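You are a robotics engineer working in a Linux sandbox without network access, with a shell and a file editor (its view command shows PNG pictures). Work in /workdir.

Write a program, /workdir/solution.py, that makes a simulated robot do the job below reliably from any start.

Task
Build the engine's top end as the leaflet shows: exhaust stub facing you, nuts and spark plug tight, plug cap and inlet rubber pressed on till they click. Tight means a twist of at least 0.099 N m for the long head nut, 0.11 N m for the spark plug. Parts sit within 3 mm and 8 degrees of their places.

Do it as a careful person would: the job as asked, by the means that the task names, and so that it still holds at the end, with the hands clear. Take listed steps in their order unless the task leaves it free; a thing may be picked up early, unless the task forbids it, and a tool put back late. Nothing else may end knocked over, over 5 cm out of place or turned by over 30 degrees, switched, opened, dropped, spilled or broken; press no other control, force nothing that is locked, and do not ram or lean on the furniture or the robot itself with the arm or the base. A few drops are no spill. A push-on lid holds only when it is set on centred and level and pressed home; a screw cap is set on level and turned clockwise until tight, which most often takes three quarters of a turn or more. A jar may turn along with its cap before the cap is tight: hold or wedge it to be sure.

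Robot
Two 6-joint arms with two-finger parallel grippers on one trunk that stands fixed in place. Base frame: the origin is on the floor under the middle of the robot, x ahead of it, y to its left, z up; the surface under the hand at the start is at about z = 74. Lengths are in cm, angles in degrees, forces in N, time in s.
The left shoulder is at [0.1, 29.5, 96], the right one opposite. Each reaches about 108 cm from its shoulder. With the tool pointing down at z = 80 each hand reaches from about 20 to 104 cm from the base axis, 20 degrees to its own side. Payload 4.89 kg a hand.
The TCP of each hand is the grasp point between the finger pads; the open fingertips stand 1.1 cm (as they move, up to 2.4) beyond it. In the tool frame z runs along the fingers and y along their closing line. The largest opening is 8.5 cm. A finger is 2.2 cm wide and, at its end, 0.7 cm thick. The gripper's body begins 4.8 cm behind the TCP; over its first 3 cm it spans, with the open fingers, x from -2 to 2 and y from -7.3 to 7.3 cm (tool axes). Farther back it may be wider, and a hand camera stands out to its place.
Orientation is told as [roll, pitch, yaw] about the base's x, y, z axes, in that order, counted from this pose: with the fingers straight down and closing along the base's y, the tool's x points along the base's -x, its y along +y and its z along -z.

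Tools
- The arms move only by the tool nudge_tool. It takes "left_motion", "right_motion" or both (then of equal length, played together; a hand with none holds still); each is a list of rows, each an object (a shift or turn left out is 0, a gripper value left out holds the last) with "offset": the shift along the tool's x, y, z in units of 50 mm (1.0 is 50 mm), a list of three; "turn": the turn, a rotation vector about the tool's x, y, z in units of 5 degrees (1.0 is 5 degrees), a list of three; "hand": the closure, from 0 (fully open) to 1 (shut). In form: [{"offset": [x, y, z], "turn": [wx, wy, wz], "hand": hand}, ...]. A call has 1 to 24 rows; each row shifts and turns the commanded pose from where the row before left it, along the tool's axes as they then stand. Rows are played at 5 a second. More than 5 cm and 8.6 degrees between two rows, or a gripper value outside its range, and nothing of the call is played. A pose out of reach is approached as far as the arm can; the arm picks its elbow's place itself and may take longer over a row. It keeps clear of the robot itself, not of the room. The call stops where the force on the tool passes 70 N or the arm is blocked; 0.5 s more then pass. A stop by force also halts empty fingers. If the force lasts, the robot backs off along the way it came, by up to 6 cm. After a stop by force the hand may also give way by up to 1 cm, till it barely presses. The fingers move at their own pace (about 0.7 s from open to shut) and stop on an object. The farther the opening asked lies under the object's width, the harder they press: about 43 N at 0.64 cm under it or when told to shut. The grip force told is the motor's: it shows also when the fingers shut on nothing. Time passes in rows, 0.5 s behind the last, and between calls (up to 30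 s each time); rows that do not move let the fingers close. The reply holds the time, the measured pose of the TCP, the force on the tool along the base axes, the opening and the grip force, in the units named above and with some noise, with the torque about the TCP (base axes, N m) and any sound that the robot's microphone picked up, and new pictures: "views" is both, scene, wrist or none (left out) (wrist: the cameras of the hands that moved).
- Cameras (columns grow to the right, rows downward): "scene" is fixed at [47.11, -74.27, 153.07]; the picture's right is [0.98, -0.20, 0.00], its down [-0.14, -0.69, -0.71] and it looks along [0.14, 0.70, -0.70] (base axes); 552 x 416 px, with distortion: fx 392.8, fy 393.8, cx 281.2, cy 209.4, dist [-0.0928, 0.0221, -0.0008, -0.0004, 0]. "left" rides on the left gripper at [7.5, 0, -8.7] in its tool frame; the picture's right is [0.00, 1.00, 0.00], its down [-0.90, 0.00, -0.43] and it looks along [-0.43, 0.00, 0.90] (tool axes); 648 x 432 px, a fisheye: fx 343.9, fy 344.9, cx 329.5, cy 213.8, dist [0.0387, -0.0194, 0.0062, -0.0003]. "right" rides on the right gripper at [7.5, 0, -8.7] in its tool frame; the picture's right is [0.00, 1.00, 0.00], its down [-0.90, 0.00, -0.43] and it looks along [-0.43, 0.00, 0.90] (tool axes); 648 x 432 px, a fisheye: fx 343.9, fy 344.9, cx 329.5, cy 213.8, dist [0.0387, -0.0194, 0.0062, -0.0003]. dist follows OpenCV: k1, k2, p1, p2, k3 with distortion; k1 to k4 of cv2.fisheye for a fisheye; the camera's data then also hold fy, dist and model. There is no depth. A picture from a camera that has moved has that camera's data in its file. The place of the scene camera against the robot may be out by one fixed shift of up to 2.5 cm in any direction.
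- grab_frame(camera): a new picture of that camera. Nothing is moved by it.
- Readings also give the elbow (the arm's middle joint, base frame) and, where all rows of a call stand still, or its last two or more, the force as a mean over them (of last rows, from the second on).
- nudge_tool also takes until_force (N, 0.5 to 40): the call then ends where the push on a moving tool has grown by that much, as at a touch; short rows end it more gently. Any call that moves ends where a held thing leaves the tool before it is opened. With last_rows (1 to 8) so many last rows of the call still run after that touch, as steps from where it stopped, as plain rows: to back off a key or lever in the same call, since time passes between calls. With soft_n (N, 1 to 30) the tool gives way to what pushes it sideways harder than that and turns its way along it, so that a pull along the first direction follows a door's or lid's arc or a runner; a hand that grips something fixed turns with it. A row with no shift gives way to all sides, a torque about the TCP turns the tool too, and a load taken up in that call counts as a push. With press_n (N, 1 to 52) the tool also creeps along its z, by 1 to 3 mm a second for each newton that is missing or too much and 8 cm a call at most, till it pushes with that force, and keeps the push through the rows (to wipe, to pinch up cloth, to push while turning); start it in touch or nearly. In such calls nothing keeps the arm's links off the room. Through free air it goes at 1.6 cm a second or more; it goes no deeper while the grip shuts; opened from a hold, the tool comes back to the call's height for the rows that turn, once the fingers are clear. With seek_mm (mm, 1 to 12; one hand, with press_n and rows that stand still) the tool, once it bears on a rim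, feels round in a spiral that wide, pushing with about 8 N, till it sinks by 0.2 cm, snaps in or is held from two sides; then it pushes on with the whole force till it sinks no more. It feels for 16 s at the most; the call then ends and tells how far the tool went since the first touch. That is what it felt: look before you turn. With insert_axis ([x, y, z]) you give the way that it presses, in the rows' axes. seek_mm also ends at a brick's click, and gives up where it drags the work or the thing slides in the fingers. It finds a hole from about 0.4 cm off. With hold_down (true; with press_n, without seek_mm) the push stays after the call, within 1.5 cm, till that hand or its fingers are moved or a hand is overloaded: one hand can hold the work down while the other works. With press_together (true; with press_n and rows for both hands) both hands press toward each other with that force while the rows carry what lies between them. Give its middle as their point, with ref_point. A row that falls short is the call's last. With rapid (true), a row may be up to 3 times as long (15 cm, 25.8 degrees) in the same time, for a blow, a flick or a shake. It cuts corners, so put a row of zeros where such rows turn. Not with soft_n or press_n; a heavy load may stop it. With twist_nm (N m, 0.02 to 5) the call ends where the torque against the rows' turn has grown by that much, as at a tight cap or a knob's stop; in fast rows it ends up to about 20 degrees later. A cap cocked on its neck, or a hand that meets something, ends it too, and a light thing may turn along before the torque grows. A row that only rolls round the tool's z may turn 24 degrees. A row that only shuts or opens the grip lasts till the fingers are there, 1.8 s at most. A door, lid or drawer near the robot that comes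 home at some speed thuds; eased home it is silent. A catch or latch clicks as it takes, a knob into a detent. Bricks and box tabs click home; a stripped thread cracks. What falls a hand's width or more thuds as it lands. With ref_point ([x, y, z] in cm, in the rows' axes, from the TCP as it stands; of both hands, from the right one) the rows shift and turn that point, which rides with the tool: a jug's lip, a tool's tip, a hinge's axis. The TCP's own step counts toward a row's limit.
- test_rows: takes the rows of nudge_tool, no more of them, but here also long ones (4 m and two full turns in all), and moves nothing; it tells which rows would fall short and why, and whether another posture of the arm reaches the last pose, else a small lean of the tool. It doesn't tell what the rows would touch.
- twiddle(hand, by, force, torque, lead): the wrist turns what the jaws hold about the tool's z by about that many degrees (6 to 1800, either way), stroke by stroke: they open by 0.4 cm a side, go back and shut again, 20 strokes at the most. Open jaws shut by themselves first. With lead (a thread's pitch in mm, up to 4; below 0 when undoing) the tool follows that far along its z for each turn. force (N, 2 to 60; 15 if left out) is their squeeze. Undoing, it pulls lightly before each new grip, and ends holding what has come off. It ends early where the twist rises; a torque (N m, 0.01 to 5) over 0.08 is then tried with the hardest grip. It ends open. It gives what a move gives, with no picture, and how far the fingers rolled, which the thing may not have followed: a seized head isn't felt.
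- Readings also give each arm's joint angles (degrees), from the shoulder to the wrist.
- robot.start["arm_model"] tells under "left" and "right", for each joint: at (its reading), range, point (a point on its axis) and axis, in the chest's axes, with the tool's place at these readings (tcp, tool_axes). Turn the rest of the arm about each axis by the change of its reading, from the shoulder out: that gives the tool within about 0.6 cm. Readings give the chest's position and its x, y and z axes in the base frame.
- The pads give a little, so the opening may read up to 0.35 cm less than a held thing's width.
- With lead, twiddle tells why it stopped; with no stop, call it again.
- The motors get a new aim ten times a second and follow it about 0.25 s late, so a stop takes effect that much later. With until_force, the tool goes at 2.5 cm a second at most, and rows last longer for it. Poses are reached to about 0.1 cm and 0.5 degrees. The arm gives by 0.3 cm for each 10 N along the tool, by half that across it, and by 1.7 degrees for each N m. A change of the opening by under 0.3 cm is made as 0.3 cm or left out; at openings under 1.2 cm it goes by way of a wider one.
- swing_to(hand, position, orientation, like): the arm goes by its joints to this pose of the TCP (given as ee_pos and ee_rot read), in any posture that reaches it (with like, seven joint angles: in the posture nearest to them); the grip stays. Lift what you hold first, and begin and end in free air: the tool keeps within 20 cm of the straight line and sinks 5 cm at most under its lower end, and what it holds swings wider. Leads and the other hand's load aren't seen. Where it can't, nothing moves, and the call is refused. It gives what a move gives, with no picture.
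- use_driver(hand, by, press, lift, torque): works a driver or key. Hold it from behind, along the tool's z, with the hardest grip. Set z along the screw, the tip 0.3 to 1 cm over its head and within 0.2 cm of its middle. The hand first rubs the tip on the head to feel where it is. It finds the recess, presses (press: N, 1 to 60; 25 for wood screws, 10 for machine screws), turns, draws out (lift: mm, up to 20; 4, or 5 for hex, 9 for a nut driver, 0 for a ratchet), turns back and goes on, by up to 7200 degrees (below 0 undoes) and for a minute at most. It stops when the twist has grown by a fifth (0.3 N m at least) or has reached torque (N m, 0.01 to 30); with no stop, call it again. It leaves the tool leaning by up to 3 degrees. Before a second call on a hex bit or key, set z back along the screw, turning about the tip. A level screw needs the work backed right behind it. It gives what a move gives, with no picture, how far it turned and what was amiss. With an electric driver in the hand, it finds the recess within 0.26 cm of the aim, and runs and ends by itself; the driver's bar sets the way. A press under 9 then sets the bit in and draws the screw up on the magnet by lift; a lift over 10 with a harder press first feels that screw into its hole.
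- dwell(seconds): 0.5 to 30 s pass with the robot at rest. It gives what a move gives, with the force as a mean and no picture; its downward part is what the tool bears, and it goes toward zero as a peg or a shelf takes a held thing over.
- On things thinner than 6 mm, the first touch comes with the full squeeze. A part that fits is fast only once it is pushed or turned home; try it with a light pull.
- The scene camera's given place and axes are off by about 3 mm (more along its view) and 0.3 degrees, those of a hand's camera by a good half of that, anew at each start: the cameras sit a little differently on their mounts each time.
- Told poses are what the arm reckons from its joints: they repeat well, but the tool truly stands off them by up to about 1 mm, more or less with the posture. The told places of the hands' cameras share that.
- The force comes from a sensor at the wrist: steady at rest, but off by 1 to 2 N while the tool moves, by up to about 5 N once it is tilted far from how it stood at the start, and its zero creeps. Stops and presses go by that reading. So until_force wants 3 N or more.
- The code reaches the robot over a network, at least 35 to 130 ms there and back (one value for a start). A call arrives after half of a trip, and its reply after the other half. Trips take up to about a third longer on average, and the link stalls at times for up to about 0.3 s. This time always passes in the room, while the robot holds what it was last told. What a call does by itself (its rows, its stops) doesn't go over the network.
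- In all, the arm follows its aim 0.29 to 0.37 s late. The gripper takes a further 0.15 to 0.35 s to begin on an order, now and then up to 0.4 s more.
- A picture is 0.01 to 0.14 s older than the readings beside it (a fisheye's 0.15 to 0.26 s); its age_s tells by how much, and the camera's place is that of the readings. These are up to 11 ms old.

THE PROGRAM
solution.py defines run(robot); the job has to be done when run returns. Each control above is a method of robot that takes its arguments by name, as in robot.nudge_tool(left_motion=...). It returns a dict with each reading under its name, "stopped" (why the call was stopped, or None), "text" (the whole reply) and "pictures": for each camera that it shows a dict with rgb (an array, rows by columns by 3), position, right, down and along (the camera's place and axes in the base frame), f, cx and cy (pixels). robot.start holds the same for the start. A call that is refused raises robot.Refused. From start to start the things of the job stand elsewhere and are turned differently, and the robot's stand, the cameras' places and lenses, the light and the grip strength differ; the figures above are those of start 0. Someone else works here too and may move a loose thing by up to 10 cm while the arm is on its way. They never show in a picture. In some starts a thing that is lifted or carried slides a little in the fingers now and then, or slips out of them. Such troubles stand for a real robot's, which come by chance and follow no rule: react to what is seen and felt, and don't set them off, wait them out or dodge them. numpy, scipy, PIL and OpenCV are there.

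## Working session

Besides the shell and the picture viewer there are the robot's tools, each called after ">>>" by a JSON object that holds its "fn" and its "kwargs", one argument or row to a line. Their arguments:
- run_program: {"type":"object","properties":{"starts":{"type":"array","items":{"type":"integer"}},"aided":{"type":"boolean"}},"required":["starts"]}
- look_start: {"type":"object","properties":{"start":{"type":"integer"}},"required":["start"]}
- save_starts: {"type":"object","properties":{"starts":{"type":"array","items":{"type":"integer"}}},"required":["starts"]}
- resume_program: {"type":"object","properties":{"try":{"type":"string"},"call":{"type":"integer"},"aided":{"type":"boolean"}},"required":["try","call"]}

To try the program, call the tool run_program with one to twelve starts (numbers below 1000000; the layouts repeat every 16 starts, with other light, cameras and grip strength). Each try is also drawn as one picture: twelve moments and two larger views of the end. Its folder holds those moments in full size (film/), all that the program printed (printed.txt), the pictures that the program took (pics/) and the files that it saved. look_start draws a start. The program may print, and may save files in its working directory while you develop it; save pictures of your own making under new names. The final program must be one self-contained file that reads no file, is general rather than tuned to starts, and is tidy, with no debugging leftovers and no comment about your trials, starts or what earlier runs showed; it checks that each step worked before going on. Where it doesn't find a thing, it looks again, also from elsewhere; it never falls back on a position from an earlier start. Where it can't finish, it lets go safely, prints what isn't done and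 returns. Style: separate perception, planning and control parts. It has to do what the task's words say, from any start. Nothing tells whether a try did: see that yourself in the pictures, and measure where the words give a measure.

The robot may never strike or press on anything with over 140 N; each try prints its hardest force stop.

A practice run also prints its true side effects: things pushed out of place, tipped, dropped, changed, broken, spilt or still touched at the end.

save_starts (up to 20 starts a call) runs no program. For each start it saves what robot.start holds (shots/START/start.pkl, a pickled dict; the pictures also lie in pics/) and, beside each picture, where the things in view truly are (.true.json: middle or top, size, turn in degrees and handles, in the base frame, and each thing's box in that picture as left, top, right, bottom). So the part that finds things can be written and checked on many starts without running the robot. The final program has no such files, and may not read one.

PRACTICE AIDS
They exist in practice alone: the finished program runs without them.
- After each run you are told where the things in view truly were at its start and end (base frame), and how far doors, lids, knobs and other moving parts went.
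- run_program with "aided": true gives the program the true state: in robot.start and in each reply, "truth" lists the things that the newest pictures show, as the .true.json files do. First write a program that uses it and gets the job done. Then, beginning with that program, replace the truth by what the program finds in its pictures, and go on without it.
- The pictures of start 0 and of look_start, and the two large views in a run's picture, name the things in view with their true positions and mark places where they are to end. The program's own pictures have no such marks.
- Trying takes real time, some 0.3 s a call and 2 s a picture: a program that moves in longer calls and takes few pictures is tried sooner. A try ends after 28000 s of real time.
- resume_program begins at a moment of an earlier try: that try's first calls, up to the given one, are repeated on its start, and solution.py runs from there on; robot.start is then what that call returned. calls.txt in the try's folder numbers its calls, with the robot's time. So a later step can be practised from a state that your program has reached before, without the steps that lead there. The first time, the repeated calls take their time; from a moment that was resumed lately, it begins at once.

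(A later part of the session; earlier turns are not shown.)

```bash
cd /workdir; cat src/a_geometry.py src/b_shapes.py
```

```text
import itertools
import math
from dataclasses import dataclass, field

import cv2
import numpy as np
from scipy import ndimage
from scipy.spatial.transform import Rotation

# ======================================================================================
# Geometry: poses are 4 x 4 matrices, lengths are in cm, angles in degrees
# ======================================================================================

X, Y, Z = np.eye(3)


def unit(v):
    v = np.asarray(v, float)
    return v / np.maximum(np.linalg.norm(v, axis=-1, keepdims=True), 1e-12)


def pose(position=(0, 0, 0), axes=None):
    t = np.eye(4)
    t[:3, 3] = position
    if axes is not None:
        t[:3, :3] = axes
    return t


def shift(x=0.0, y=0.0, z=0.0):
    return pose((x, y, z))


def turn(axis, degrees):
    return pose(axes=Rotation.from_rotvec(unit(axis) * math.radians(degrees)).as_matrix())


def inverse(t):
    return pose(-t[:3, :3].T @ t[:3, 3], t[:3, :3].T)


def apply(t, points):
    return np.asarray(points, float) @ t[:3, :3].T + t[:3, 3]


def moved(t, offset):
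    return pose(t[:3, 3] + offset, t[:3, :3])


def nearest_rotation(matrix):
    u, _, vt = np.linalg.svd(matrix)
    return u @ vt


def rotation_between(a, b):
    """Rotation vector (base axes, radians) that takes the axes of pose a to those of pose b."""
    return Rotation.from_matrix(b[:3, :3] @ a[:3, :3].T).as_rotvec()


def blend(a, b, share):
    """The pose that lies this share of the way from a to b."""
    spin = Rotation.from_rotvec(share * rotation_between(a, b)).as_matrix()
    return pose(a[:3, 3] + share * (b[:3, 3] - a[:3, 3]), spin @ a[:3, :3])


def gap(a, b):
    """The distance and the angle between two poses."""
    return float(np.linalg.norm(b[:3, 3] - a[:3, 3])), math.degrees(np.linalg.norm(rotation_between(a, b)))


def angle_between(u, v):
    return math.degrees(math.acos(np.clip(unit(u) @ unit(v), -1, 1)))


def heading(direction):
    return math.degrees(math.atan2(direction[1], direction[0]))


def level(degrees):
    return np.array([math.cos(math.radians(degrees)), math.sin(math.radians(degrees)), 0.0])


def wrap(degrees, period=360.0):
    return (degrees + period / 2) % period - period / 2


def flat_distance(a, b):
    return math.hypot(a[0] - b[0], a[1] - b[1])


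def upright(position, yaw=0.0):
    return pose(position) @ turn(Z, yaw)


def circle(radius, x=0.0, y=0.0, corners=32, phase=0.0):
    a = np.radians(phase) + np.arange(corners) * 2 * np.pi / corners
    return np.c_[x + radius * np.cos(a), y + radius * np.sin(a)]


def hexagon(across_flats):
    return circle(across_flats / math.sqrt(3), corners=6, phase=30)


def rectangle(x0, x1, y0, y1):
    return np.array([[x0, y0], [x1, y0], [x1, y1], [x0, y1]], float)


def rounded_square(side, radius):
    a = np.radians([q * 90 + k * 18 for q in range(4) for k in range(6)])
    middles = np.repeat([[1, 1], [-1, 1], [-1, -1], [1, -1]], 6, axis=0) * (side / 2 - radius)
    return middles + radius * np.c_[np.cos(a), np.sin(a)]


class Prism:
    """A convex outline drawn up from z0 to z1, narrowed to `taper` at the top and set at `place`.

    tone is +1 for a thing brighter than its background, -1 for a darker one, 0 if it may be either.
    edges names those worth looking for: t(op), b(ottom), s(ides).
    """

    def __init__(self, outline, z0, z1, taper=1.0, place=np.eye(4), tone=0, edges='tbs'):
        middle = outline.mean(0)
        low = np.c_[outline, np.full(len(outline), z0)]
        high = np.c_[middle + (outline - middle) * taper, np.full(len(outline), z1)]
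        self.low, self.high = apply(place, low), apply(place, high)
        self.up = place[:3, 2]
        self.sides = unit(np.cross(np.roll(self.low, -1, 0) - self.low, self.high - self.low))
        self.normals = np.vstack([self.sides, self.up, -self.up])
        self.offsets = np.sum(self.normals * np.vstack([self.low, self.high[:1], self.low[:1]]), 1)
        self.tone, self.edges = tone, edges

    def segments(self):
        """Each edge as (start, end, normal of one face, normal of the other, tone, always shown)."""
        for i, side in enumerate(self.sides):
            j = (i + 1) % len(self.sides)
            if 't' in self.edges:
                yield self.high[i], self.high[j], self.up, side, self.tone, False
            if 'b' in self.edges:
                yield self.low[i], self.low[j], -self.up, side, self.tone, False
            if 's' in self.edges:
                yield self.low[i], self.high[i], self.sides[i - 1], side, self.tone, False

    def distance(self, points):
        """A lower bound of the distance from the solid, negative inside."""
        return (points @ self.normals.T - self.offsets).max(-1)

    def hides(self, points, eye, grown=-0.02):
        start = points @ self.normals.T - self.offsets - grown
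        rate = (eye - points) @ self.normals.T
        crossing = -start / np.where(np.abs(rate) < 1e-9, 1e-9, rate)
        enter = np.where(rate < 0, crossing, 0).max(1)
        leave = np.where(rate >= 0, crossing, 1).min(1)
        return np.maximum(enter, 0) < np.minimum(leave, 1)


class Mark:
    """An outline on a flat face that looks up (or down): a hole or a patch. tone is that of its inside."""

    def __init__(self, outline, z, tone=-1, facing=1):
        self.points = np.c_[outline, np.full(len(outline), z)]
        self.tone, self.facing = tone, facing

    def segments(self):
        for a, b in zip(self.points, np.roll(self.points, -1, 0)):
            yield a, b, Z * self.facing, unit(np.cross(b - a, Z)), self.tone, True


class Line:
    """A single edge that shows from the side `facing`; tone is that of the side away from `outward`."""

    def __init__(self, start, end, facing, outward, tone):
        self.edge = np.array(start, float), np.array(end, float), facing, outward, tone, True

    def segments(self):
        yield self.edge


class Shape:
    """A rigid thing made of prisms and marks, with its edges sampled every `spacing`."""

    def __init__(self, pieces, spacing=0.25):
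        self.solids = [p for p in pieces if isinstance(p, Prism)]
        rows = []
        for a, b, first, second, tone, mark in (s for p in pieces for s in p.segments()):
            count = max(1, round(np.linalg.norm(b - a) / spacing))
            for k in range(count):
                rows.append(np.r_[a + (b - a) * (k + 0.5) / count, unit(b - a), first, second, tone, mark])
        rows = np.array(rows).reshape(-1, 14)
        self.points, self.tangents, self.first, self.second = (rows[:, i:i + 3] for i in (0, 3, 6, 9))
        self.tones, self.marks = rows[:, 12], rows[:, 13] > 0
        self.creases = np.sum(self.first * self.second, 1) < 0.6
        self.corners = np.vstack([np.r_[s.low, s.high] for s in self.solids] or [self.points])
        self.box = self.corners.min(0), self.corners.max(0)

    def hides(self, points, eye, grown=-0.02):
        hidden = np.zeros(len(points), bool)
        for solid in self.solids:
            hidden |= solid.hides(points, eye, grown)
        return hidden

    def distance(self, points, beyond=np.inf):
        """A lower bound of each point's distance from the shape, which is only rough past `beyond`."""
        distance = np.linalg.norm(np.maximum(np.maximum(self.box[0] - points, points - self.box[1]), 0), axis=-1)
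        near = distance < beyond
        if near.any():
            distance[near] = np.min([s.distance(points[near]) for s in self.solids], 0)
        return distance

    def edges_seen_from(self, eye, creases=True):
        """Points, tangents, outward directions and tones of the edges that show from `eye`."""
        toward = eye - self.points
        first, second = np.sum(self.first * toward, 1) > 0, np.sum(self.second * toward, 1) > 0
        outline = (first != second) & ~self.marks
        shown = outline | (self.marks & first) | (creases & self.creases & first & second & ~self.marks)
        shown[shown] = ~self.hides(self.points[shown], eye)
        outward = np.where(self.marks[:, None], self.second, self.first + self.second)
        return self.points[shown], self.tangents[shown], unit(outward[shown]), (self.tones * (outline | self.marks))[shown]


# ======================================================================================
# What the hand and the things of the job look like
# ======================================================================================

CAMERA_MOUNT = pose((7.5, 0, -8.7)) @ turn(Y, -25.5) @ turn(Z, 90)
FULL_OPENING = 8.53


def fingertip(width):
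    """How far the fingertips stand beyond the TCP at this opening."""
    return float(np.interp(width, [0, 1.7, 2.5, 3.4, 4.25, 5.4, 6.44, 7.5, 8.53],
                           [2.42, 2.44, 2.41, 2.35, 2.26, 2.08, 1.85, 1.53, 1.1]))


def open_pad_edges():
    """The sharp edges of the fully open fingers, against which a hand camera's seat is measured."""
    lines = []
    for s in (-1, 1):
        lines += [Line((1.1, s * 4.421, -2.5), (1.1, s * 4.421, 0.6), X, s * Y, -1),
                  Line((1.1, s * 4.935, -2.5), (1.1, s * 4.935, -0.4), X, s * Y, 1),
                  Line((1.1, s * 4.515, -2.584), (1.1, s * 4.815, -2.584), X, -Z, 1),
                  Line((-1.1, s * 4.275, -2.3), (-1.1, s * 4.275, 0.6), X, -s * Y, -1),
                  Line((-0.7, s * 4.265, 1.153), (0.7, s * 4.265, 1.153), X, Z, -1),
                  Line((1.0, s * 4.315, 0.964), (1.0, s * 4.515, 0.964), X, Z, -1)]
    return Shape(lines, 0.05)


def hand_shape(width):
    """The fingers, their links and the gripper's body as the hand's own camera sees them."""
    tip, half = fingertip(width), width / 2
    pieces = [Prism(rectangle(-2.0, 2.0, -7.3, 7.3), -9.0, -5.6, edges='')]
    for s in (-1, 1):
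        pieces += [Prism(rectangle(-1.1, 1.1, *sorted((s * half, s * (half + 0.75)))), tip - 3.75, tip, edges=''),
                   Prism(rectangle(-0.8, 0.8, *sorted((s * half, s * (half + 1.4)))), tip - 4.5, tip - 0.6, edges=''),
                   Prism(rectangle(-1.95, 1.95, *sorted((s * (half + 0.2), s * (half + 3.4)))), -8.0, tip - 3.7, edges='')]
    return Shape(pieces)


def hand_spheres(width):
    """Spheres (x, y, z, radius in the tool frame) that cover the fingers, the gripper and its camera."""
    tip, half = fingertip(width), width / 2
    finger = [(x, half + 0.38, tip - 0.38 - 0.7 * k, 0.38) for x in (-0.72, 0, 0.72) for k in range(5)]
    finger += [(x, half + y, tip, 0.0) for x in (-1.1, 1.1) for y in (0, 0.75)]
    finger += [(0, half + 0.7, tip - 1.4, 0.8), (0, half + 0.9, tip - 2.6, 0.95), (0, half + 1.4, tip - 4.0, 1.3),
               (0, half + 2.4, tip - 5.2, 1.3), (0, 5.7, -6.9, 1.4), (0, 5.6, -8.6, 1.4)]
    finger += [(x, (half + 0.75) * k + 1.3 * (1 - k), (tip - 4.45) * k - 7.7 * (1 - k), 0.8)
               for x in (-1.2, 1.2) for k in (1, 0.7, 0.4)]
    finger += [(0, 1.3, -6.8, 2.0), (0, 3.6, -7.3, 2.0)]
    body = [(0, 0, -11.2, 4.1), (0, 0, -15, 4.5), (4.5, 0, -10.5, 2.0), (7.9, 0, -9.7, 2.4)]
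    return np.array(finger + [(x, -y, z, r) for x, y, z, r in finger] + body, float)


STUDS = [(-2.9, 2.9), (2.9, -2.9), (2.9, 2.9), (-2.9, -2.9)]
DOWEL_STUDS = STUDS[:2]
STUD_TOP, DECK, PISTON_TOP = 23.67, 13.8, 18.65
SPIGOT, SPIGOT_TOP, SPIGOT_FOOT = (0.0, -9.82), 13.19, 11.5
PLATE_TOP, BOARD_TOP, RAIL_TOP = 0.6, 0.9, 1.7
WASHER_SPOTS = (-8.25, -2.75, 2.75, 8.25)
LEAFLET_LEAN = 61.6


def engine_shape():
    """The crankcase on its plate; the origin is on the table under the piston."""
    def along_x(y, z):
        return shift(0, y, z) @ turn(Y, 90)
    pieces = [Prism(rounded_square(8.84, 1.0), DECK - 0.6, DECK, edges='t'),
              Prism(circle(1.96), DECK, PISTON_TOP, edges='ts'),
              Prism(circle(1.05, *SPIGOT), SPIGOT_FOOT, SPIGOT_TOP, edges='ts'), Mark(circle(0.86, *SPIGOT), SPIGOT_TOP),
              Prism(circle(2.05, *SPIGOT), SPIGOT_FOOT - 1.5, SPIGOT_FOOT, edges=''),
              Prism(rectangle(-6.03, 6.03, -14.87, 7.85), 0, PLATE_TOP, edges='t'),
              Prism(rectangle(-4.1, 4.1, -4.1, 4.1), 8, DECK - 0.6, edges=''),
              Prism(circle(5.8), -4.0, 4.0, place=along_x(0, 7.13), edges='s'),
              Prism(circle(4.4), -4.95, 4.95, place=along_x(0, 7.13), edges='tb', tone=-1),
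              Prism(circle(4.6), -3.4, 3.4, place=along_x(-8.67, 6.68))]
    for stud in STUDS:
        pieces += [Prism(circle(0.37, *stud, 16), DECK, STUD_TOP - 0.35, edges='s'),
                   Prism(circle(0.37, *stud, 16), STUD_TOP - 0.35, STUD_TOP, taper=0.81, edges='ts')]
    return Shape(pieces)


def board_shape():
    """The board with the washers' rail, on whose middle the origin lies."""
    pegs = [(7.0, y, 0.28) for y in WASHER_SPOTS] + [(-6.45, 2.9, 0.28), (-6.45, 8.4, 0.28), (14.55, 2.0, 0.45)]
    return Shape([Prism(rectangle(-10.5, 18.55, -12, 12), 0, BOARD_TOP, edges='t'),
                  Prism(rectangle(-0.39, 0.39, -10, 10), BOARD_TOP, RAIL_TOP, edges='t'),
                  Prism(rectangle(13.3, 15.8, 7.25, 9.75), BOARD_TOP, 2.5, edges='ts'), Mark(circle(0.71, 14.55, 8.5), 2.5)]
                 + [Prism(circle(r, x, y, 8), BOARD_TOP, RAIL_TOP, edges='') for x, y, r in pegs], 0.5)


def rack_shape():
    return Shape([Prism(rectangle(-6, 6, -13.5, 13.5), 0, BOARD_TOP, edges='t')]
                 + [Prism(rectangle(x - 0.38, x + 0.38, -12.5, 12.5), BOARD_TOP, RAIL_TOP, edges='t') for x in (-1.6, 1.6)], 0.5)


def leaflet_shape():
    """The leaflet on its stand; the origin is the middle of its lower edge."""
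    return Shape([Prism(rectangle(0, 30.6, -21.2, 21.2), -6, 0, place=turn(Y, -LEAFLET_LEAN), tone=1, edges='t')], 1.0)


def gasket_shape(side, bore, hole):
    return Shape([Prism(rounded_square(side, 1.0), 0, 0.2, tone=1, edges='t'), Mark(circle(bore), 0.2)]
                 + [Mark(circle(hole, *stud), 0.2) for stud in STUDS])


def barrel_shape():
    stub = shift(z=2.7) @ turn(Y, -90)
    return Shape([Prism(rounded_square(8.05, 1.05), 6.65, 6.8, tone=1, edges='t'), Mark(circle(2.0), 6.8),
                  Prism(rounded_square(9.6, 1.27), 0.2, 6.65, edges='t'),
                  Prism(circle(1.65), 6.7, 7.3, place=stub), Prism(circle(1.35), 4.8, 6.7, place=stub, edges='s')]
                 + [Mark(circle(0.58, *stud), 6.8) for stud in STUDS])


def head_shape():
    pieces = [Prism(rounded_square(9.6, 1.2), 0, 1.2), Prism(circle(1.4), 1.2, 2.56, edges='ts'), Mark(circle(0.71), 2.56)]
    pieces += [Mark(circle(0.44, *stud), 1.2) for stud in STUDS]
    for s in (-1, 1):
        fins = [rectangle(-3.67, 3.67, s * 4.5 - 0.12, s * 4.5 + 0.12)]
        fins += [rectangle(*sorted((s * 2.0, s * 4.68)), y - 0.12, y + 0.12) for y in (-1.2, 0, 1.2)]
        pieces += [Prism(fin, 1.2, 2.54, edges='ts') for fin in fins]
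    return Shape(pieces)


def tube_shape(outline, bore, height, tone, bore_tone):
    return Shape([Prism(outline, 0, height, tone=tone), Mark(circle(bore), height, bore_tone),
                  Mark(circle(bore), 0, bore_tone, facing=-1)], 0.1)


def washer_shape():
    return Shape([Prism(circle(0.89), 0, 0.2, edges='t'), Mark(circle(0.45), 0.2, 0)], 0.1)


def cap_shape():
    return Shape([Prism(circle(1.03), 0, 4.24, tone=1, edges='bs'), Mark(circle(0.63), 0, facing=-1),
                  Prism(circle(1.03), 4.24, 4.8, taper=0.54, tone=1, edges='ts')], 0.1)


def plug_shape():
    return Shape([Prism(circle(0.5), 0, 0.3, taper=1.32, edges='bs'), Prism(circle(0.66), 0.3, 1.2, edges='s'),
                  Prism(circle(0.95), 1.2, 1.65, edges='bs'), Prism(hexagon(2.1), 1.65, 2.6),
                  Prism(circle(0.57), 2.6, 5.2, tone=1, edges='ts'), Prism(circle(0.15, corners=12), 5.2, 5.9, edges='ts')], 0.1)


@dataclass(frozen=True, eq=False)
class Kind:
    """A sort of thing. Its origin is the middle of the end that goes on first, and z points up once it is fitted."""
    name: str
    shape: Shape
    height: float = 0.0
    radius: float = 0.0
    tint: tuple = (0.33, 0.34, 0.33)


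ENGINE = Kind('crankcase', engine_shape())
BOARD = Kind('washer board', board_shape())
RACK = Kind('gasket rack', rack_shape())
LEAFLET = Kind('leaflet', leaflet_shape())
RUBBER = Kind('inlet rubber', tube_shape(circle(1.8), 1.23, 3.0, -1, 0), 3.0, 1.8)
DOWEL = Kind('dowel', tube_shape(circle(0.59), 0.425, 1.6, -1, 0), 1.6, 0.59)
GREEN = Kind('green gasket', gasket_shape(8.8, 2.15, 0.635), 0.2, 4.4, (-1, 1, 0))
BARREL = Kind('barrel', barrel_shape(), 6.8, 4.8)
COPPER = Kind('copper gasket', gasket_shape(8.0, 2.05, 0.446), 0.2, 4.0, (1, -0.7, -0.3))
HEAD = Kind('head', head_shape(), 2.56, 4.8)
WASHER = Kind('washer', washer_shape(), 0.2, 0.89)
NUT = Kind('head nut', tube_shape(hexagon(1.3), 0.4, 2.8, 1, 0), 2.8, 0.65, (0.5, 0.5, -1))
PLUG = Kind('spark plug', plug_shape(), 5.9, 1.05)
CAP = Kind('plug cap', cap_shape(), 4.8, 1.03, (1, -0.5, -0.5))
```

```bash
cd /workdir; cat src/c_fit.py src/e_plan.py
```

```text
# ======================================================================================
# Perception: pictures, and fitting a shape's edges to them
# ======================================================================================

def sample(image, uv):
    """Bilinear values of an image at the pixels uv (any leading dimensions)."""
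    flat = np.nan_to_num(uv, nan=-9.0).reshape(-1, 2).astype(np.float32)
    width = 1000
    padded = np.resize(flat, (-(-len(flat) // width), width, 2))
    values = cv2.remap(image, padded, None, cv2.INTER_LINEAR, borderMode=cv2.BORDER_REPLICATE)
    return values.reshape((-1,) + image.shape[2:])[:len(flat)].reshape(uv.shape[:-1] + image.shape[2:])


class View:
    """A fisheye picture with the pose of its camera (x right, y down, z ahead) and of the hand that bears it."""

    def __init__(self, picture, camera, tool, width):
        self.rgb = np.asarray(picture['rgb'], np.float32)
        self.focal = np.array([picture['f'], picture['fy']], float)
        self.centre = np.array([picture['cx'], picture['cy']], float)
        self.distortion = np.array(picture['dist'], float)[:4]
        self.camera, self.tool, self.width = camera, tool, width
        self.eye = camera[:3, 3]
        self.size = np.array(self.rgb.shape[1::-1])
        self.smooth = cv2.GaussianBlur(self.rgb, (0, 0), 0.7)
        self.cache = {}

    def project(self, points):
        local = (points - self.eye) @ self.camera[:3, :3]
        radius = np.maximum(np.hypot(local[..., 0], local[..., 1]), 1e-9)
        theta = np.minimum(np.arctan2(radius, local[..., 2]), 1.5)
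        k, t = self.distortion, theta * theta
        bent = theta * (1 + t * (k[0] + t * (k[1] + t * (k[2] + t * k[3]))))
        return local[..., :2] * (bent / radius)[..., None] * self.focal + self.centre

    def rays(self, uv):
        xy = (np.asarray(uv, float) - self.centre) / self.focal
        bent = np.maximum(np.linalg.norm(xy, axis=-1, keepdims=True), 1e-9)
        theta, k = bent, self.distortion
        for _ in range(5):
            t = theta * theta
            theta = bent / (1 + t * (k[0] + t * (k[1] + t * (k[2] + t * k[3]))))
        return np.concatenate([xy / bent * np.sin(theta), np.cos(theta)], -1) @ self.camera[:3, :3].T

    def on_level(self, uv, z):
        rays = self.rays(uv)
        return self.eye + rays * (z - self.eye[2]) / np.minimum(rays[..., 2:], -1e-3)

    def inside(self, uv, margin=4):
        return np.all((uv >= margin) & (uv <= self.size - 1 - margin), -1)

    def behind_hand(self, points, grown=0.1):
        to_tool = inverse(self.tool)
        return hand_shape(self.width).hides(apply(to_tool, points), apply(to_tool, self.eye), grown)


@dataclass
class Fit:
    pose: np.ndarray
    support: float
    count: int
    spread: np.ndarray = None


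class EdgeFitter:
    """Finds the pose of a shape from its edges in some views.

    `tint` weighs red, green and blue into the channel in which the shape's tones hold.
    `others` are (shape, pose) pairs that may hide it. With `riding`, poses count from each view's tool.
    """

    def __init__(self, shape, views, tint=(0.33, 0.34, 0.33), others=(), creases=True, riding=False, hand=True):
        self.shape, self.views, self.others = shape, views, others
        self.tint, self.creases, self.riding, self.hand = np.array(tint, np.float32), creases, riding, hand

    def edges(self, view, place):
        """The visible edge points (in the shape's frame), their normals in the picture and their tones."""
        place = view.tool @ place if self.riding else place
        points, tangents, outward, tones = self.shape.edges_seen_from(apply(inverse(place), view.eye), self.creases)
        world = apply(place, points)
        uv = view.project(world)
        along = view.project(apply(place, points + 0.02 * tangents)) - uv
        out = view.project(apply(place, points + 0.02 * outward)) - uv
        normals = unit(along[:, ::-1] * [1, -1])
        normals *= np.where(np.sum(normals * out, 1) < 0, -1, 1)[:, None]
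        scale = 0.02 * view.focal[0] / np.linalg.norm(world - view.eye, axis=1)
        keep = view.inside(uv) & (np.linalg.norm(along, axis=1) > 0.2 * scale)
        if self.hand:
            keep &= ~view.behind_hand(world)
        for shape, where in self.others:
            back = inverse(where)
            keep[keep] = ~shape.hides(apply(back, world[keep]), apply(back, view.eye))
        return points[keep], normals[keep], tones[keep]

    def strength(self, change, tones):
        """How much a colour change per pixel (outward) looks like an edge of these tones."""
        signed = np.maximum(-tones * (change @ self.tint), 0)
        return np.where(tones == 0, np.sqrt(np.mean(change ** 2, -1)), signed)

    def search(self, starts, offsets, blur=1.5, keep=1):
        """The best-looking poses among `starts` each moved by each of `offsets`, as (score, pose)."""
        found = []
        for place in starts:
            total, count = np.zeros(len(offsets)), 0
            for view in self.views:
                points, normals, tones = self.edges(view, place)
                if not len(points):
                    continue
                thin = max(1, len(points) // 150)
                points, normals, tones = points[::thin], normals[::thin], tones[::thin]
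                if blur not in view.cache:
                    view.cache[blur] = cv2.GaussianBlur(view.rgb, (0, 0), blur)
                trial = apply(place, points) + offsets[:, None]
                uv = view.project(apply(view.tool, trial) if self.riding else trial)
                change = sample(view.cache[blur], uv + blur * normals) - sample(view.cache[blur], uv - blur * normals)
                strength = self.strength(change, tones)
                total += np.sum(strength / (strength + 25), 1)
                count += len(points)
            best = int(np.argmax(total))
            found.append((total[best] / (count + 10), moved(place, offsets[best])))
        return sorted(found, key=lambda f: -f[0])[:keep]

    def match(self, view, uv, normals, tones, reach):
        """Distance to the likeliest edge along each normal, and that edge's strength."""
        steps = np.arange(-reach - 1.5, reach + 1.6, 0.5)
        line = uv[:, None] + steps[:, None] * normals[:, None]
        beside = normals[:, None, ::-1] * [1, -1]
        profile = sum(sample(view.smooth, line + k * beside) for k in (-1, 0, 1)) / 3
        strength = self.strength(profile[:, 2:] - profile[:, :-2], tones[:, None])
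        steps = steps[2:-2]
        before, middle, after = strength[:, :-2], strength[:, 1:-1], strength[:, 2:]
        merit = np.where((middle >= before) & (middle > after), middle / (middle + 12), 0) * np.exp(-0.7 * (steps / reach) ** 2)
        best = np.argmax(merit, 1)
        pick = np.arange(len(uv)), best
        bend = np.minimum(before[pick] - 2 * middle[pick] + after[pick], -1e-6)
        distance = steps[best] + 0.25 * np.clip((before[pick] - after[pick]) / bend, -1, 1)
        return distance, np.where(merit[pick] > 0, middle[pick], 0)

    def refine(self, place, freedom, reaches=(5, 4, 3, 2, 2, 1.5), about=None):
        """Least squares on edge distances. freedom: how far the pose may be off, in x, y, z and about them."""
        freedom = np.maximum(np.asarray(freedom, float), 1e-4) * np.r_[1, 1, 1, np.radians([1, 1, 1])]
        prior, total = np.diag(freedom ** -2.0), np.zeros(6)
        support, count, information = 0.0, 0, prior
        for reach in reaches:
            pivot = place[:3, 3] if about is None else about
            slopes, distances, strengths = [np.zeros((0, 6))], [np.zeros(0)], [np.zeros(0)]
            for view in self.views:
                points, normals, tones = self.edges(view, place)
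                if not len(points):
                    continue
                frame = view.tool if self.riding else np.eye(4)
                points = apply(place, points)
                uv = view.project(apply(frame, points))
                distance, strength = self.match(view, uv, normals, tones, reach)
                slope = np.stack([np.sum((view.project(apply(frame, points + 1e-3 * e)) - uv) * normals, 1) * 1e3
                                  for e in (X, Y, Z)], 1)
                slopes.append(np.c_[slope, np.cross(points - pivot, slope)])
                distances.append(distance)
                strengths.append(strength)
            slope, distance, strength = np.vstack(slopes), np.concatenate(distances), np.concatenate(strengths)
            step = np.zeros(6)
            for _ in range(4):
                weight = strength ** 2 / (strength ** 2 + 36) / (1 + ((distance - slope @ step) / (0.3 * reach)) ** 2) ** 2
                information = prior + (slope.T * weight) @ slope
                step = np.linalg.solve(information, (slope.T * weight) @ distance - prior @ total)
            total += step
            spin = pose(axes=Rotation.from_rotvec(step[3:]).as_matrix())
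            place = pose(pivot + step[:3]) @ spin @ pose(-pivot) @ place
            count = len(distance)
            support = float(np.sum((np.abs(distance - slope @ step) < 1.0) & (strength > 3)) / max(count, 1))
        return Fit(place, support, count, np.sqrt(np.diag(np.linalg.inv(information))))


# ======================================================================================
# Planning: the arms' kinematics, and ways that keep clear of things
# ======================================================================================

def swept_angle(start, end, axis):
    return np.arctan2(np.sum(np.cross(start, end) * axis, -1), np.sum(start * end, -1))


class Kinematics:
    """An arm whose joints 2 to 4 are parallel, in the posture family (elbow up) in which it starts."""

    MARGINS = np.array([5, 5, 8, 6, 6, 3])

    def __init__(self, model, chest):
        real = [i for i, (low, high) in enumerate(model['range']) if high > low]
        self.real = real
        self.rest = np.array(model['at'], float)[real]
        self.low, self.high = np.array(model['range'], float)[real].T
        self.points = apply(chest, np.array(model['point'])[real])
        self.axes = unit(np.array(model['axis'])[real] @ chest[:3, :3].T)
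        self.tool = chest @ pose(model['tcp'], nearest_rotation(np.array(model['tool_axes']).T))
        self.wrist = self.points[5] + self.axes[5] * ((self.points[4] - self.points[5]) @ self.axes[5])
        elbow, forearm_end, knuckle = self.points[2:5]
        spheres = [(1, *(self.points[1] + k * (elbow - self.points[0])), 7.0) for k in (0.5, 0.75, 1)]
        spheres += [(2, *(elbow + k * (forearm_end - elbow)), 5.5) for k in np.linspace(0, 1, 8)]
        spheres += [(3, *((forearm_end + knuckle) / 2), 5.5), (3, *knuckle, 6.0), (4, *((knuckle + self.wrist) / 2), 5.0),
                    (4, *self.wrist, 6.0), (4, *(self.wrist + 5 * self.tool[:3, 2]), 4.8)]
        self.spheres = np.array(spheres)

    def links(self, joints):
        """How each link has moved from where it was at the start, for rows of joint angles."""
        angles = np.radians(np.atleast_2d(joints) - self.rest)
        motion, motions = np.eye(4), []
        for point, axis, angle in zip(self.points, self.axes, angles.T):
            step = np.tile(np.eye(4), (len(angle), 1, 1))
            step[:, :3, :3] = Rotation.from_rotvec(angle[:, None] * axis).as_matrix()
            step[:, :3, 3] = point - step[:, :3, :3] @ point
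            motion = motion @ step
            motions.append(motion)
        return np.stack(motions, 1)

    def tools(self, joints):
        return self.links(joints)[:, 5] @ self.tool

    def body(self, joints, hand):
        """Centres and radii of spheres that cover the arm and the spheres `hand` on its tool."""
        links = self.links(joints)
        frames = np.concatenate([links[:, self.spheres[:, 0].astype(int)],
                                 np.repeat(links[:, 5:] @ self.tool, len(hand), 1)], 1)
        spheres = np.vstack([self.spheres[:, 1:], hand])
        return np.einsum('nsij,sj->nsi', frames[..., :3, :3], spheres[:, :3]) + frames[..., :3, 3], spheres[:, 3]

    def solve(self, tools):
        """Joint angles for each tool pose; a row of NaN where the arm does not get there."""
        tools = np.concatenate([self.tool[None], np.reshape(tools, (-1, 4, 4))])
        across, along = tools[:, :3, 0], tools[:, :3, 2]
        wrist = tools[:, :3, :3] @ apply(inverse(self.tool), self.wrist) + tools[:, :3, 3] - self.points[0]
        bearing = np.arctan2(wrist[:, 1], wrist[:, 0])
        side = np.sign(np.cross(wrist[0], self.axes[1])[2])
        with np.errstate(invalid='ignore'):
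            slew = bearing + side * np.arccos(wrist[0] @ self.axes[1] / np.hypot(wrist[:, 0], wrist[:, 1]))
            normal = np.c_[np.cos(slew), np.sin(slew), np.zeros(len(slew))]
            link = self.wrist - self.points[4]
            fifth = unit(np.cross(normal, along))
            fifth *= np.sign(fifth[0] @ link)

            def in_plane(vectors):
                return np.sum(vectors * np.cross(Z, normal), 1) + 1j * vectors[..., 2]
            reach = in_plane(wrist - np.linalg.norm(link) * fifth)
            upper = in_plane(self.points[2] - self.points[0])[0]
            fore = reach[0] - upper
            bend = np.arccos((abs(reach) ** 2 - abs(upper) ** 2 - abs(fore) ** 2) / (2 * abs(upper * fore)))
            bend = np.sign(np.angle(fore / upper)) * (bend - bend[0])
            lift = np.angle(reach / (upper + fore * np.exp(1j * bend)))
            angles = np.c_[slew, lift, bend, np.angle(in_plane(fifth)) - lift - bend,
                           swept_angle(normal, along, fifth), swept_angle(fifth, across, along)]
            senses = np.sign(np.sum(self.axes * [Z, normal[0], normal[0], normal[0], fifth[0], along[0]], 1))
            middle = (self.low + self.high) / 2
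            joints = middle + wrap(self.rest + np.degrees(angles[1:] - angles[0]) * senses - middle)
            good = np.all((joints >= self.low + self.MARGINS) & (joints <= self.high - self.MARGINS), 1)
            good &= np.abs(np.sum(normal * along, 1))[1:] < 0.95
        return np.where(good[:, None], joints, np.nan)


class Obstacles:
    """The table, things given as (shape, pose), and spheres."""

    def __init__(self, table, things, centres=np.zeros((0, 3)), radii=np.zeros(0)):
        self.table, self.things, self.centres, self.radii = table, things, centres, radii

    def clearance(self, centres, radii, enough=4.0):
        """For each row of spheres, its least distance from anything, up to `enough`."""
        least = np.minimum((centres[..., 2] - radii - self.table).min(1), enough)
        for shape, place in self.things:
            least = np.minimum(least, (shape.distance(apply(inverse(place), centres), radii + enough) - radii).min(1))
        for centre, radius in zip(self.centres, self.radii):
            least = np.minimum(least, (np.linalg.norm(centres - centre, axis=-1) - radii).min(1) - radius)
        return least


class Planner:
    """Plans for one arm, whose tool carries the spheres `hand`, among obstacles."""

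    def __init__(self, kinematics, hand, obstacles):
        self.kinematics, self.hand, self.obstacles = kinematics, hand, obstacles

    def clearance(self, joints):
        joints = np.atleast_2d(joints)
        result = np.full(len(joints), -np.inf)
        reached = ~np.isnan(joints).any(1)
        if reached.any():
            result[reached] = self.obstacles.clearance(*self.kinematics.body(joints[reached], self.hand))
        return result

    def room_at(self, tools):
        """The clearance at each tool pose; minus infinity out of reach."""
        return self.clearance(self.kinematics.solve(tools))

    def room_along(self, tools):
        """The least clearance along a run of tool poses that the joints can follow without a jump."""
        joints = self.kinematics.solve(tools)
        if np.isnan(joints).any() or np.abs(np.diff(joints, axis=0)).max(initial=0) > 60:
            return -np.inf
        return float(self.clearance(joints).min())

    def free(self, start, end, margins):
        """Whether the straight way between two postures keeps margins that grow from both ends on."""
        count = int(np.abs((end - start) * [1.5, 1.3, 1, 0.6, 0.5, 0.2]).max() / 1.5) + 2
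        joints = np.linspace(start, end, count)
        tips = self.kinematics.tools(joints)[:, :3, 3]
        wanted = np.minimum.reduce([np.full(count, 3.0),
                                    margins[0] + 0.25 * np.linalg.norm(tips - tips[0], axis=1),
                                    margins[1] + 0.25 * np.linalg.norm(tips - tips[-1], axis=1)])
        return bool(np.all(self.clearance(joints) >= wanted - 0.05))

    def route(self, start, end):
        """Postures from start to end with free straight ways between them, or None."""
        first, last = np.minimum(self.clearance([start, end]), 3.0) * [0.8, 0.8] - 0.05
        if self.free(start, end, (first, last)):
            return [start, end]
        exits = self.detours(start, first)
        entries = self.detours(end, last)
        for out, back in sorted(itertools.product(exits, entries), key=lambda pair: self.length(start, *pair, end))[:150]:
            if self.free(out, back, (first if out is start else 3.0, last if back is end else 3.0)):
                return [start] + [q for q in (out, back) if q is not start and q is not end] + [end]
        return None

    def detours(self, joints, margin):
        """The posture itself, and freely reached postures above it and nearer to the arm's base."""
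        tool = self.kinematics.tools(joints)[0]
        inward = unit((self.kinematics.points[0] - tool[:3, 3]) * [1, 1, 0])
        offsets = [up * Z + back * inward + aside * np.cross(Z, inward)
                   for up in (0, 8, 16, 26, 36) for back in (0, 8, 18, 30) for aside in (-12, 0, 12)]
        trials = self.kinematics.solve([moved(tool, offset) for offset in offsets])
        trials = trials[self.clearance(trials) >= 3.0]
        return [joints] + [q for q in trials if self.free(joints, q, (margin, 3.0))]

    @staticmethod
    def length(*postures):
        return float(np.linalg.norm(np.diff(postures, axis=0) * [1.5, 1.3, 1, 0.6, 0.5, 0.3], axis=1).sum())
```

```bash
cd /workdir; cat src/f_control.py dev/xlib.py dev/x6.py build.py pr.sh
```

```text
# ======================================================================================
# Control: the link to the robot, and one arm with its gripper and camera
# ======================================================================================

DOWN = pose(axes=np.diag([-1.0, 1.0, -1.0]))


class Setback(Exception):
    """A step did not go as it was meant to."""


class Link:
    """Calls the robot and keeps its newest readings."""

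    def __init__(self, robot):
        self.robot, self.readings = robot, dict(robot.start)

    def call(self, name, **arguments):
        try:
            reply = getattr(self.robot, name)(**arguments)
        except self.robot.Refused as refusal:
            raise Setback(f'{name} was refused: {refusal}') from None
        self.readings.update(reply)
        return reply


class Arm:
    ROWS = 24

    def __init__(self, link, side):
        self.link, self.side = link, side
        start = link.readings
        chest = pose(start['chest position'], np.array(start['chest axes']).T)
        self.kinematics = Kinematics(start['arm_model'][side], chest)
        self.mount = CAMERA_MOUNT
        self.aim = self.tool
        self.load = None

    def reading(self, name):
        return np.array(self.link.readings[f'{self.side}_{name}'], float)

    @property
    def tool(self):
        spin = Rotation.from_euler('xyz', self.reading('ee_rot'), degrees=True).as_matrix()
        return pose(self.reading('ee_pos'), spin) @ DOWN

    @property
    def joints(self):
        return self.reading('joint angles')[self.kinematics.real]

    @property
    def width(self):
        return float(self.reading('width'))

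    @property
    def force(self):
        return self.reading('contact_force')

    @staticmethod
    def closure(width):
        return float(np.interp(width, [0, 0.83, 1.73, 2.52, 4.25, 6.44, 8.53], [1, 0.9, 0.8, 0.7, 0.5, 0.25, 0]))

    def rows(self, tools):
        rows, last = [], self.aim
        for tool in tools:
            step = inverse(last) @ tool
            spin = Rotation.from_matrix(step[:3, :3]).as_rotvec(degrees=True)
            rows.append({'offset': (step[:3, 3] / 5).tolist(), 'turn': (spin / 5).tolist()})
            last = tool
        return rows

    def play(self, rows, **options):
        """Plays rows until they are through or the robot stops; gives the last reply."""
        reply = None
        for first in range(0, len(rows), self.ROWS):
            batch = rows[first:first + self.ROWS]
            reply = self.link.call('nudge_tool', **{f'{self.side}_motion': batch}, **options)
            for row in batch:
                spin = Rotation.from_rotvec(5 * np.array(row.get('turn', (0, 0, 0))), degrees=True).as_matrix()
                self.aim = self.aim @ pose(5 * np.array(row.get('offset', (0, 0, 0))), spin)
            distance, angle = gap(self.aim, self.tool)
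            astray = reply['stopped'] or 'press_n' in options or distance > 0.2 or angle > 1
            self.aim = blend(self.aim, self.tool, 1.0 if astray else 0.3)
            if reply['stopped']:
                break
        return reply

    def steps_to(self, start, target, step, spin=7.5):
        distance, angle = gap(start, target)
        count = max(1, math.ceil(distance / step), math.ceil(angle / spin))
        return [blend(start, target, (k + 1) / count) for k in range(count)]

    def slide(self, target, step=2.0, width=None, **options):
        """Goes straight to a pose; gives the reply."""
        rows = self.rows(self.steps_to(self.aim, target, step))
        if width is not None:
            rows[0]['hand'] = self.closure(width)
        return self.play(rows, **options)

    def settle(self, target, within=0.06, tries=2):
        """Comes down onto a pose anew until the joints, which stick a little, leave the tool close to it."""
        for _ in range(tries):
            if flat_distance(self.tool[:3, 3], target[:3, 3]) < within and gap(self.tool, target)[0] < 0.12:
                break
            self.play(self.rows(self.steps_to(self.aim, moved(target, 0.4 * Z), 1.0) + [target]))

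    def follow(self, route, target, width=None):
        """Goes through the postures of a route, coming to rest at each, and on to the pose `target`."""
        tools = [self.aim]
        for start, end in zip(route, route[1:]):
            fine = self.kinematics.tools(np.linspace(start, end, 60))
            distance, angle = np.sum([gap(a, b) for a, b in zip(fine, fine[1:])], 0)
            count = math.ceil(max(distance / 3.6, angle / 6.5, np.abs(end - start)[:3].max() / 6)) + 1
            shares = np.cumsum(np.r_[0.5, np.ones(count - 1), 0.5]) / count
            for tool in self.kinematics.tools(start + shares[:, None] * (end - start)):
                tools += self.steps_to(tools[-1], tool, 4.8, 8.4)
        rows = self.rows(tools[1:] + self.steps_to(tools[-1], target, 4.8, 8.4))
        if width is not None:
            rows[0]['hand'] = self.closure(width)
        reply = self.play(rows)
        if reply['stopped'] or gap(self.tool, target)[0] > 1.5:
            raise Setback(f'the {self.side} arm did not get through ({reply["stopped"]})')

    def set_width(self, width):
        return self.play([{'hand': self.closure(width)}, {}])

    def wait(self, seconds=0.5):
        return self.link.call('dwell', seconds=seconds)

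    def look(self):
        """A picture taken at rest."""
        self.wait()
        picture = self.link.call('grab_frame', camera=self.side)['pictures'][self.side]
        axes = nearest_rotation(np.array([picture['right'], picture['down'], picture['along']]).T)
        tool = pose(self.reading('ee_pos'), axes @ CAMERA_MOUNT[:3, :3].T)
        return View(picture, tool @ self.mount, tool, self.width)


# ---- dev helpers
import pickle
np.set_printoptions(precision=3, suppress=True, linewidth=170)
SHOTS = {}
def keep(name, view):
    SHOTS[name] = dict(rgb=view.rgb.astype(np.uint8), f=view.focal[0], fy=view.focal[1], cx=view.centre[0], cy=view.centre[1], dist=view.distortion, camera=view.camera, tool=view.tool, width=view.width)
    return view
def dump():
    pickle.dump(SHOTS, open('shots.pkl', 'wb'))
def short(r):
    t = r['text']
    return ' | '.join(l for l in t.split('\n') if not any(l.startswith(k) for k in ('left', 'right', 'chest', 'time', 'stops')))[:500].replace('the force on the tool changed by as much as was asked; the commanded pose now lies on the row\'s line, as far along as the tool got','TOUCH')
def say(tag, arm, r=None):
    print(tag, 't%.1f' % arm.link.readings['time'], arm.tool[:3, 3], 'w%.2f' % arm.width, 'F', arm.force, 'T', arm.reading('wrist_torque'), 'g', arm.reading('grasp_force'), short(r) if r else '')
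def calibrate(arm):
    v = arm.look(); f = EdgeFitter(open_pad_edges(), [v], riding=True, hand=False)
    g = np.array([[x, y, z] for x in np.arange(-.5, .51, .05) for y in np.arange(-.5, .51, .05) for z in (-.4, -.2, 0, .2, .4)])
    r = f.refine(f.search([np.eye(4)], g, 1.0)[0][1], [.3, .3, .3, .15, .15, .15], reaches=(3, 2, 2, 1.5), about=CAMERA_MOUNT[:3, 3])
    arm.mount = inverse(r.pose) @ CAMERA_MOUNT
    print(arm.side, 'mount', arm.mount[:3, 3])
def box_spheres(kind, place):
    lo, hi = kind.shape.box
    g = np.array(list(itertools.product(*[np.linspace(a, b, 3) for a, b in zip(lo, hi)])))
    return np.c_[apply(place, g), np.zeros(len(g))]
class Lab:
    def __init__(self, robot):
        self.link = Link(robot)
        if 'arm_model' not in self.link.readings: self.link.readings['arm_model'] = MODEL0
        self.L, self.R = Arm(self.link, 'left'), Arm(self.link, 'right')
        self.things = {}
    def planner(self, arm, width=None, without=()):
        other = self.L if arm is self.R else self.R
        c, r = other.kinematics.body(other.joints, hand_spheres(other.width)[-4:])
        hand = hand_spheres(arm.width) if width is None else np.vstack([hand_spheres(arm.width), hand_spheres(width)])
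        if arm.load: hand = np.vstack([hand, box_spheres(*arm.load)])
        return Planner(arm.kinematics, hand, Obstacles(74.0, [(k.shape, p) for n, (k, p) in self.things.items() if n not in without], c[0], r + 2))
    def travel(self, arm, target, width=None):
        p = self.planner(arm, width); q = arm.kinematics.solve(target)[0]
        assert not np.isnan(q).any(), ('unreachable', target)
        route = p.route(arm.joints, q)
        assert route is not None, ('no route', p.clearance([arm.joints, q]))
        arm.follow(route, target, width); arm.settle(target)
def down(p, yaw=0, tilt=0):
    return upright(p, yaw) @ DOWN @ turn(Y, tilt)
def start0():
    e = upright((69.45, 2.9, 74), -0.15)
    b = upright((68.61, -36.08, 74), 8.3)
    t = dict(engine=(ENGINE, e), barrel=(BARREL, upright((55.6, 16.36, 74), -23.2)), head=(HEAD, upright((55.71, 35.14, 74), 136.2)), rubber=(RUBBER, shift(62.52, -16.12, 74)),
             board=(BOARD, b), rack=(RACK, upright((74.8, 30.04, 74), 13.75)), leaflet=(LEAFLET, upright((91.15, 1.7, 74), 1.7)),
             green=(GREEN, upright((76.5, 23.3, 75.7), 14)), copper=(COPPER, upright((73.1, 36.9, 75.7), 14)), dowel0=(DOWEL, shift(45.9, -21.7, 74)), dowel1=(DOWEL, shift(78.3, -27.1, 74.9)))
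    for i, p in enumerate([(67.4, -27.7), (68.2, -33.2), (69.0, -38.6), (69.8, -44.1)]): t[f'washer{i}'] = WASHER, shift(*p, 75.7)
    for i, (x, y, a) in enumerate([(50.8, -21.2, 38), (78.8, -5.7, -177), (56.9, -8.5, 151), (83.3, -4.0, 151)]): t[f'nut{i}'] = NUT, upright((x, y, 74.65), a + 90) @ turn(Y, 90) @ shift(z=-1.4)
    t['plug'] = PLUG, upright((60.9, 2.5, 75.05), 75) @ turn(Y, 90) @ shift(z=-2.95)
    t['cap'] = CAP, upright((59.4, -40.5, 75.95), -57) @ turn(Y, 90) @ shift(z=-2.4)
    return t
def grid(r, step, z=(0,)):
    a = np.arange(-r, r + 1e-6, step)
    return np.array([[x, y, h] for x in a for y in a for h in z])
def fit(kind, views, guess, freedom=(.5, .5, .05, .3, .3, 3), r=0.6, **kw):
    f = EdgeFitter(kind.shape, views, kind.tint, **kw)
    p = f.search([guess], grid(r, 0.1), 1.0)[0][1] if r else guess
    out = f.refine(p, freedom, reaches=(3, 3, 2, 2, 1.5))
    print('  fit', kind.name, out.pose[:3, 3], 'yaw %.2f' % heading(out.pose[:3, 0]), 'z', out.pose[:3, 2], 'sup %.2f' % out.support, out.count, 'moved', out.pose[:3, 3] - guess[:3, 3])
    return out.pose
MODEL0 = {'left': {'at': [25.57, 3.25, 0.0, 83.38, 86.77, 90.0, 25.42], 'range': [[-170.0, 170.0], [-95.0, 112.0], [0.0, 0.0], [2.0, 164.0], [-66.0, 273.0], [-170.0, 170.0], [-175.0, 175.0]], 'point': [[6.0, 42.0, 0.0], [0.04, 29.55, 0.0], [0.04, 29.55, 0.0], [7.87, 40.33, 42.43], [43.17, 23.44, 44.74], [37.69, 11.98, 44.74], [46.73, 7.66, 34.76]], 'axis': [[0.0, 0.0, -1.0], [0.4316, 0.9021, 0.0], [0.0, 0.0, 0.0], [0.4316, 0.9021, 0.0], [-0.4316, -0.9021, 0.0], [0.902, -0.4316, 0.0025], [-0.0022, 0.0011, 1.0]], 'slides': [False, False, False, False, False, False, False], 'tcp': [46.76, 7.64, 20.56], 'tool_axes': [[-1.0, 0.0026, -0.0022], [0.0026, 1.0, -0.0011], [0.0022, -0.0011, -1.0]]}, 'right':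 {'at': [-6.59, -15.29, 0.0, 100.5, 85.29, 90.02, -6.6], 'range': [[-170.0, 170.0], [-95.0, 112.0], [0.0, 0.0], [2.0, 164.0], [-66.0, 273.0], [-170.0, 170.0], [-175.0, 175.0]], 'point': [[6.0, -42.0, 0.0], [7.58, -28.29, 0.0], [7.58, -28.29, 0.0], [-5.05, -40.02, 41.0], [33.76, -44.5, 44.27], [35.21, -31.89, 44.27], [45.16, -33.04, 34.28]], 'axis': [[0.0, 0.0, 1.0], [0.1148, 0.9934, 0.0], [0.0, 0.0, 0.0], [0.1148, 0.9934, 0.0], [-0.1148, -0.9934, 0.0], [-0.9934, 0.1148, -0.0014], [0.0014, -0.0005, -1.0]], 'slides': [False, False, False, False, False, False, False], 'tcp': [45.18, -33.05, 20.08], 'tool_axes': [[-1.0, -0.0001, -0.0014], [-0.0001, 1.0, -0.0005], [0.0014, -0.0005, -1.0]]}}

def run(robot):
    try: go(robot)
    finally: dump()
def flat(p, z): return upright((p[0, 3], p[1, 3], z), heading(p[:3, 0]))
def xpick(lab, arm, name, g, wopen, wgrip, free=(.3, .3, .05, 1, 1, 3), back=5):
    T = lab.things; k, p = T[name]
    lab.travel(arm, moved(p @ g, back * Z), 8.53)
    q = fit(k, [keep(name, arm.look())], p); p = moved(flat(q, p[2, 3]), 0) if p[2, 2] > .9 else q
    arm.slide(moved(p @ g, 2.5 * Z), width=wopen); arm.settle(moved(p @ g, 2.5 * Z))
    say('down', arm, arm.slide(p @ g, 0.4, until_force=5)); print('     err', arm.tool[:3, 3] - (p @ g)[:3, 3])
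    for w in np.atleast_1d(wgrip):
        say('grip', arm, arm.set_width(w))
        if arm.reading('grasp_force') > 10: break
    hold = inverse(arm.tool) @ p; del T[name]; arm.load = k, hold
    say('lift', arm, arm.slide(moved(arm.aim, 6 * Z)))
    hold = fit(k, [keep(name + '_hand', arm.look())], hold, free, r=.4, riding=True); arm.load = k, hold
    return k, hold
def xover(lab, arm, name, where, free=(.2, .2, .05, 1, 1, 2), up=1.5):
    k, hold = arm.load; e = lab.things['engine'][1]
    lab.travel(arm, moved(e @ where @ inverse(hold), up * Z))
    v = keep(name + '_over', arm.look())
    others = [(k.shape, v.tool @ hold)] + [(kk.shape, pp) for n, (kk, pp) in lab.things.items() if n.startswith('on_')]
    e2 = fit(ENGINE, [v], e, (.2, .2, .2, .2, .2, .5), r=0, others=others)
    hold = fit(k, [v], hold, free, r=0, riding=True); arm.load = k, hold
    goal = moved(e2 @ where @ inverse(hold), 0.3 * Z)
    arm.slide(goal); arm.settle(goal); print('     err', arm.tool[:3, 3] - goal[:3, 3])
    return e2
def xlower(arm, z, e2, tries=3, force=6, **kw):
    hold = arm.load[1]
    def where(): p = inverse(e2) @ arm.tool @ hold; print('     part at', p[:3, 3], 'yaw %.1f' % heading(p[:3, 0]), p[:3, 2]); return p[2, 3]
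    for _ in range(tries):
        r = arm.slide(moved(arm.aim, (z - where()) * Z), 0.25, until_force=force); say('lower', arm, r)
        if where() < z + 0.15: break
        r = arm.play([{}] * 4, press_n=8, seek_mm=3, insert_axis=list(arm.tool[:3, :3].T @ -Z)); say('seek', arm, r)
def xrelease(lab, arm, name, w, e2, where, free=(.3, .3, .5, 5, 5, 3)):
    k = arm.load[0]
    say('open', arm, arm.set_width(w)); arm.load = None
    arm.slide(moved(arm.aim, 6 * Z)); arm.set_width(8.53)
    p = fit(k, [keep(name + '_done', arm.look())], e2 @ where, free, r=0, others=[(ENGINE.shape, e2)])
    lab.things['on_' + name] = k, e2 @ where
def assembled(T):
    e = T['engine'][1]
    for n in ('dowel0', 'dowel1', 'green', 'barrel', 'copper', 'head', 'washer0', 'washer1', 'washer2', 'washer3'): del T[n]
    T['rubber'] = RUBBER, e @ shift(*SPIGOT, 12)
    T['on_barrel'] = BARREL, e @ shift(z=14); T['on_head'] = HEAD, e @ shift(z=21)
    return e
def rod_grasp(along, angle, depth):
    """tool z makes `angle` with the part's -z; the axis point at height `along` lies `depth` short of the fingertips"""
    return shift(z=along) @ DOWN @ turn(Y, angle) @ shift(z=depth - 2.44)
def head_fit(lab, v, others=()):
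    return fit(HEAD, [v], lab.things['on_head'][1], (.2, .2, .2, .2, .2, 1), r=.3, others=others) @ shift(z=-21)
def corner_grasp(angle, radial, height):
    s = 1 if angle >= 0 else -1
    return shift(x=-s * radial, z=height) @ DOWN @ turn(Y, angle) @ shift(x=s * 1.1, z=-2.44)
def best(lab, arm, name, gs, w, flips=False):
    T = lab.things; k, p = T.pop(name)
    opts = [(p @ f @ turn(Z, a), g) for f in ([np.eye(4), shift(z=k.height) @ turn(X, 180)] if flips else [np.eye(4)]) for a in (0, 180, 15, -15, 195, 165, 30, -30, 210, 150) for g in gs]
    pl = lab.planner(arm); pl.hand = hand_spheres(w)
    room = pl.room_at([o @ g for o, g in opts]); print(room.round(2))
    i = int(np.argmax(room > 0.03)); T[name] = k, opts[i][0]
    return opts[i][1]
def axis_torque(arm, point):
    return arm.reading('wrist_torque')[2] + np.cross((arm.tool[:3, 3] - point) / 100, arm.force)[2]
def go(robot):
    lab = Lab(robot); L, R = lab.L, lab.R; T = lab.things = start0()
    calibrate(L); calibrate(R); e = assembled(T); del T['nut0']
    T['cap'] = CAP, upright((51.4, -41.8, 75.03), -78) @ turn(Y, 90) @ shift(z=-2.4)
    stud = STUDS[3]
    base = upright((66.53, 0.13, 74 + 22.4), 30)
    g = corner_grasp(-20, -0.75, 1.4)
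    lab.travel(R, moved(base @ g, 5 * Z), 2.4); v = keep('nut', R.look())
    p = max((EdgeFitter(NUT.shape, [v], NUT.tint).refine(base @ turn(Z, a), (.2, .2, .05, 1, 1, 15)) for a in (0, 20, 40)), key=lambda f: f.support); print(p.pose, p.support)
    base = upright(base[:3, 3], 30 + wrap(heading(p.pose[:3, 0]) - 30, 60))
    R.slide(moved(base @ g, 2 * Z)); say('down', R, R.slide(base @ g, 0.4, until_force=5)); R.wait(); t0 = axis_torque(R, base[:3, 3]); print(t0)
    say('grip', R, R.set_width(0))
    a = 0
    for d in [8] * 8 + [-8] * 7 + [-4] * 14:
        a += d
        r = R.play(R.rows([base @ turn(Z, a) @ shift(z=max(a, 0) / 360 * .125) @ g]) + [{}])
        print(a, 'tq %.3f' % (axis_torque(R, base[:3, 3]) - t0), R.force, 'w', R.width, 'lag %.1f' % np.degrees(rotation_between(R.tool, base @ turn(Z, a) @ g)[2]), short(r))
        if 'crack' in r['text']: break
    R.set_width(2.6); R.slide(moved(R.aim, 5 * Z))
    # plug
    g = best(lab, R, 'plug', [corner_grasp(s * an, 0.8 - 2.2 * math.cos(math.radians(an)), 2.9) for an, s in ((60, 1), (75, 1), (60, -1), (90, -1))], 2.2)
    print(g)
import sys, glob
parts=sorted(glob.glob('/workdir/src/*.py'))+sys.argv[1:]
open('/workdir/solution.py','w').write(''.join(open(p).read() for p in parts))
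#!/bin/bash
d=$(ls -d /workdir/runs/* | tail -1); [ -n "$1" ] && d=$(ls -d /workdir/runs/$1*)
cut -c1-${2:-250} $d/printed.txt
```

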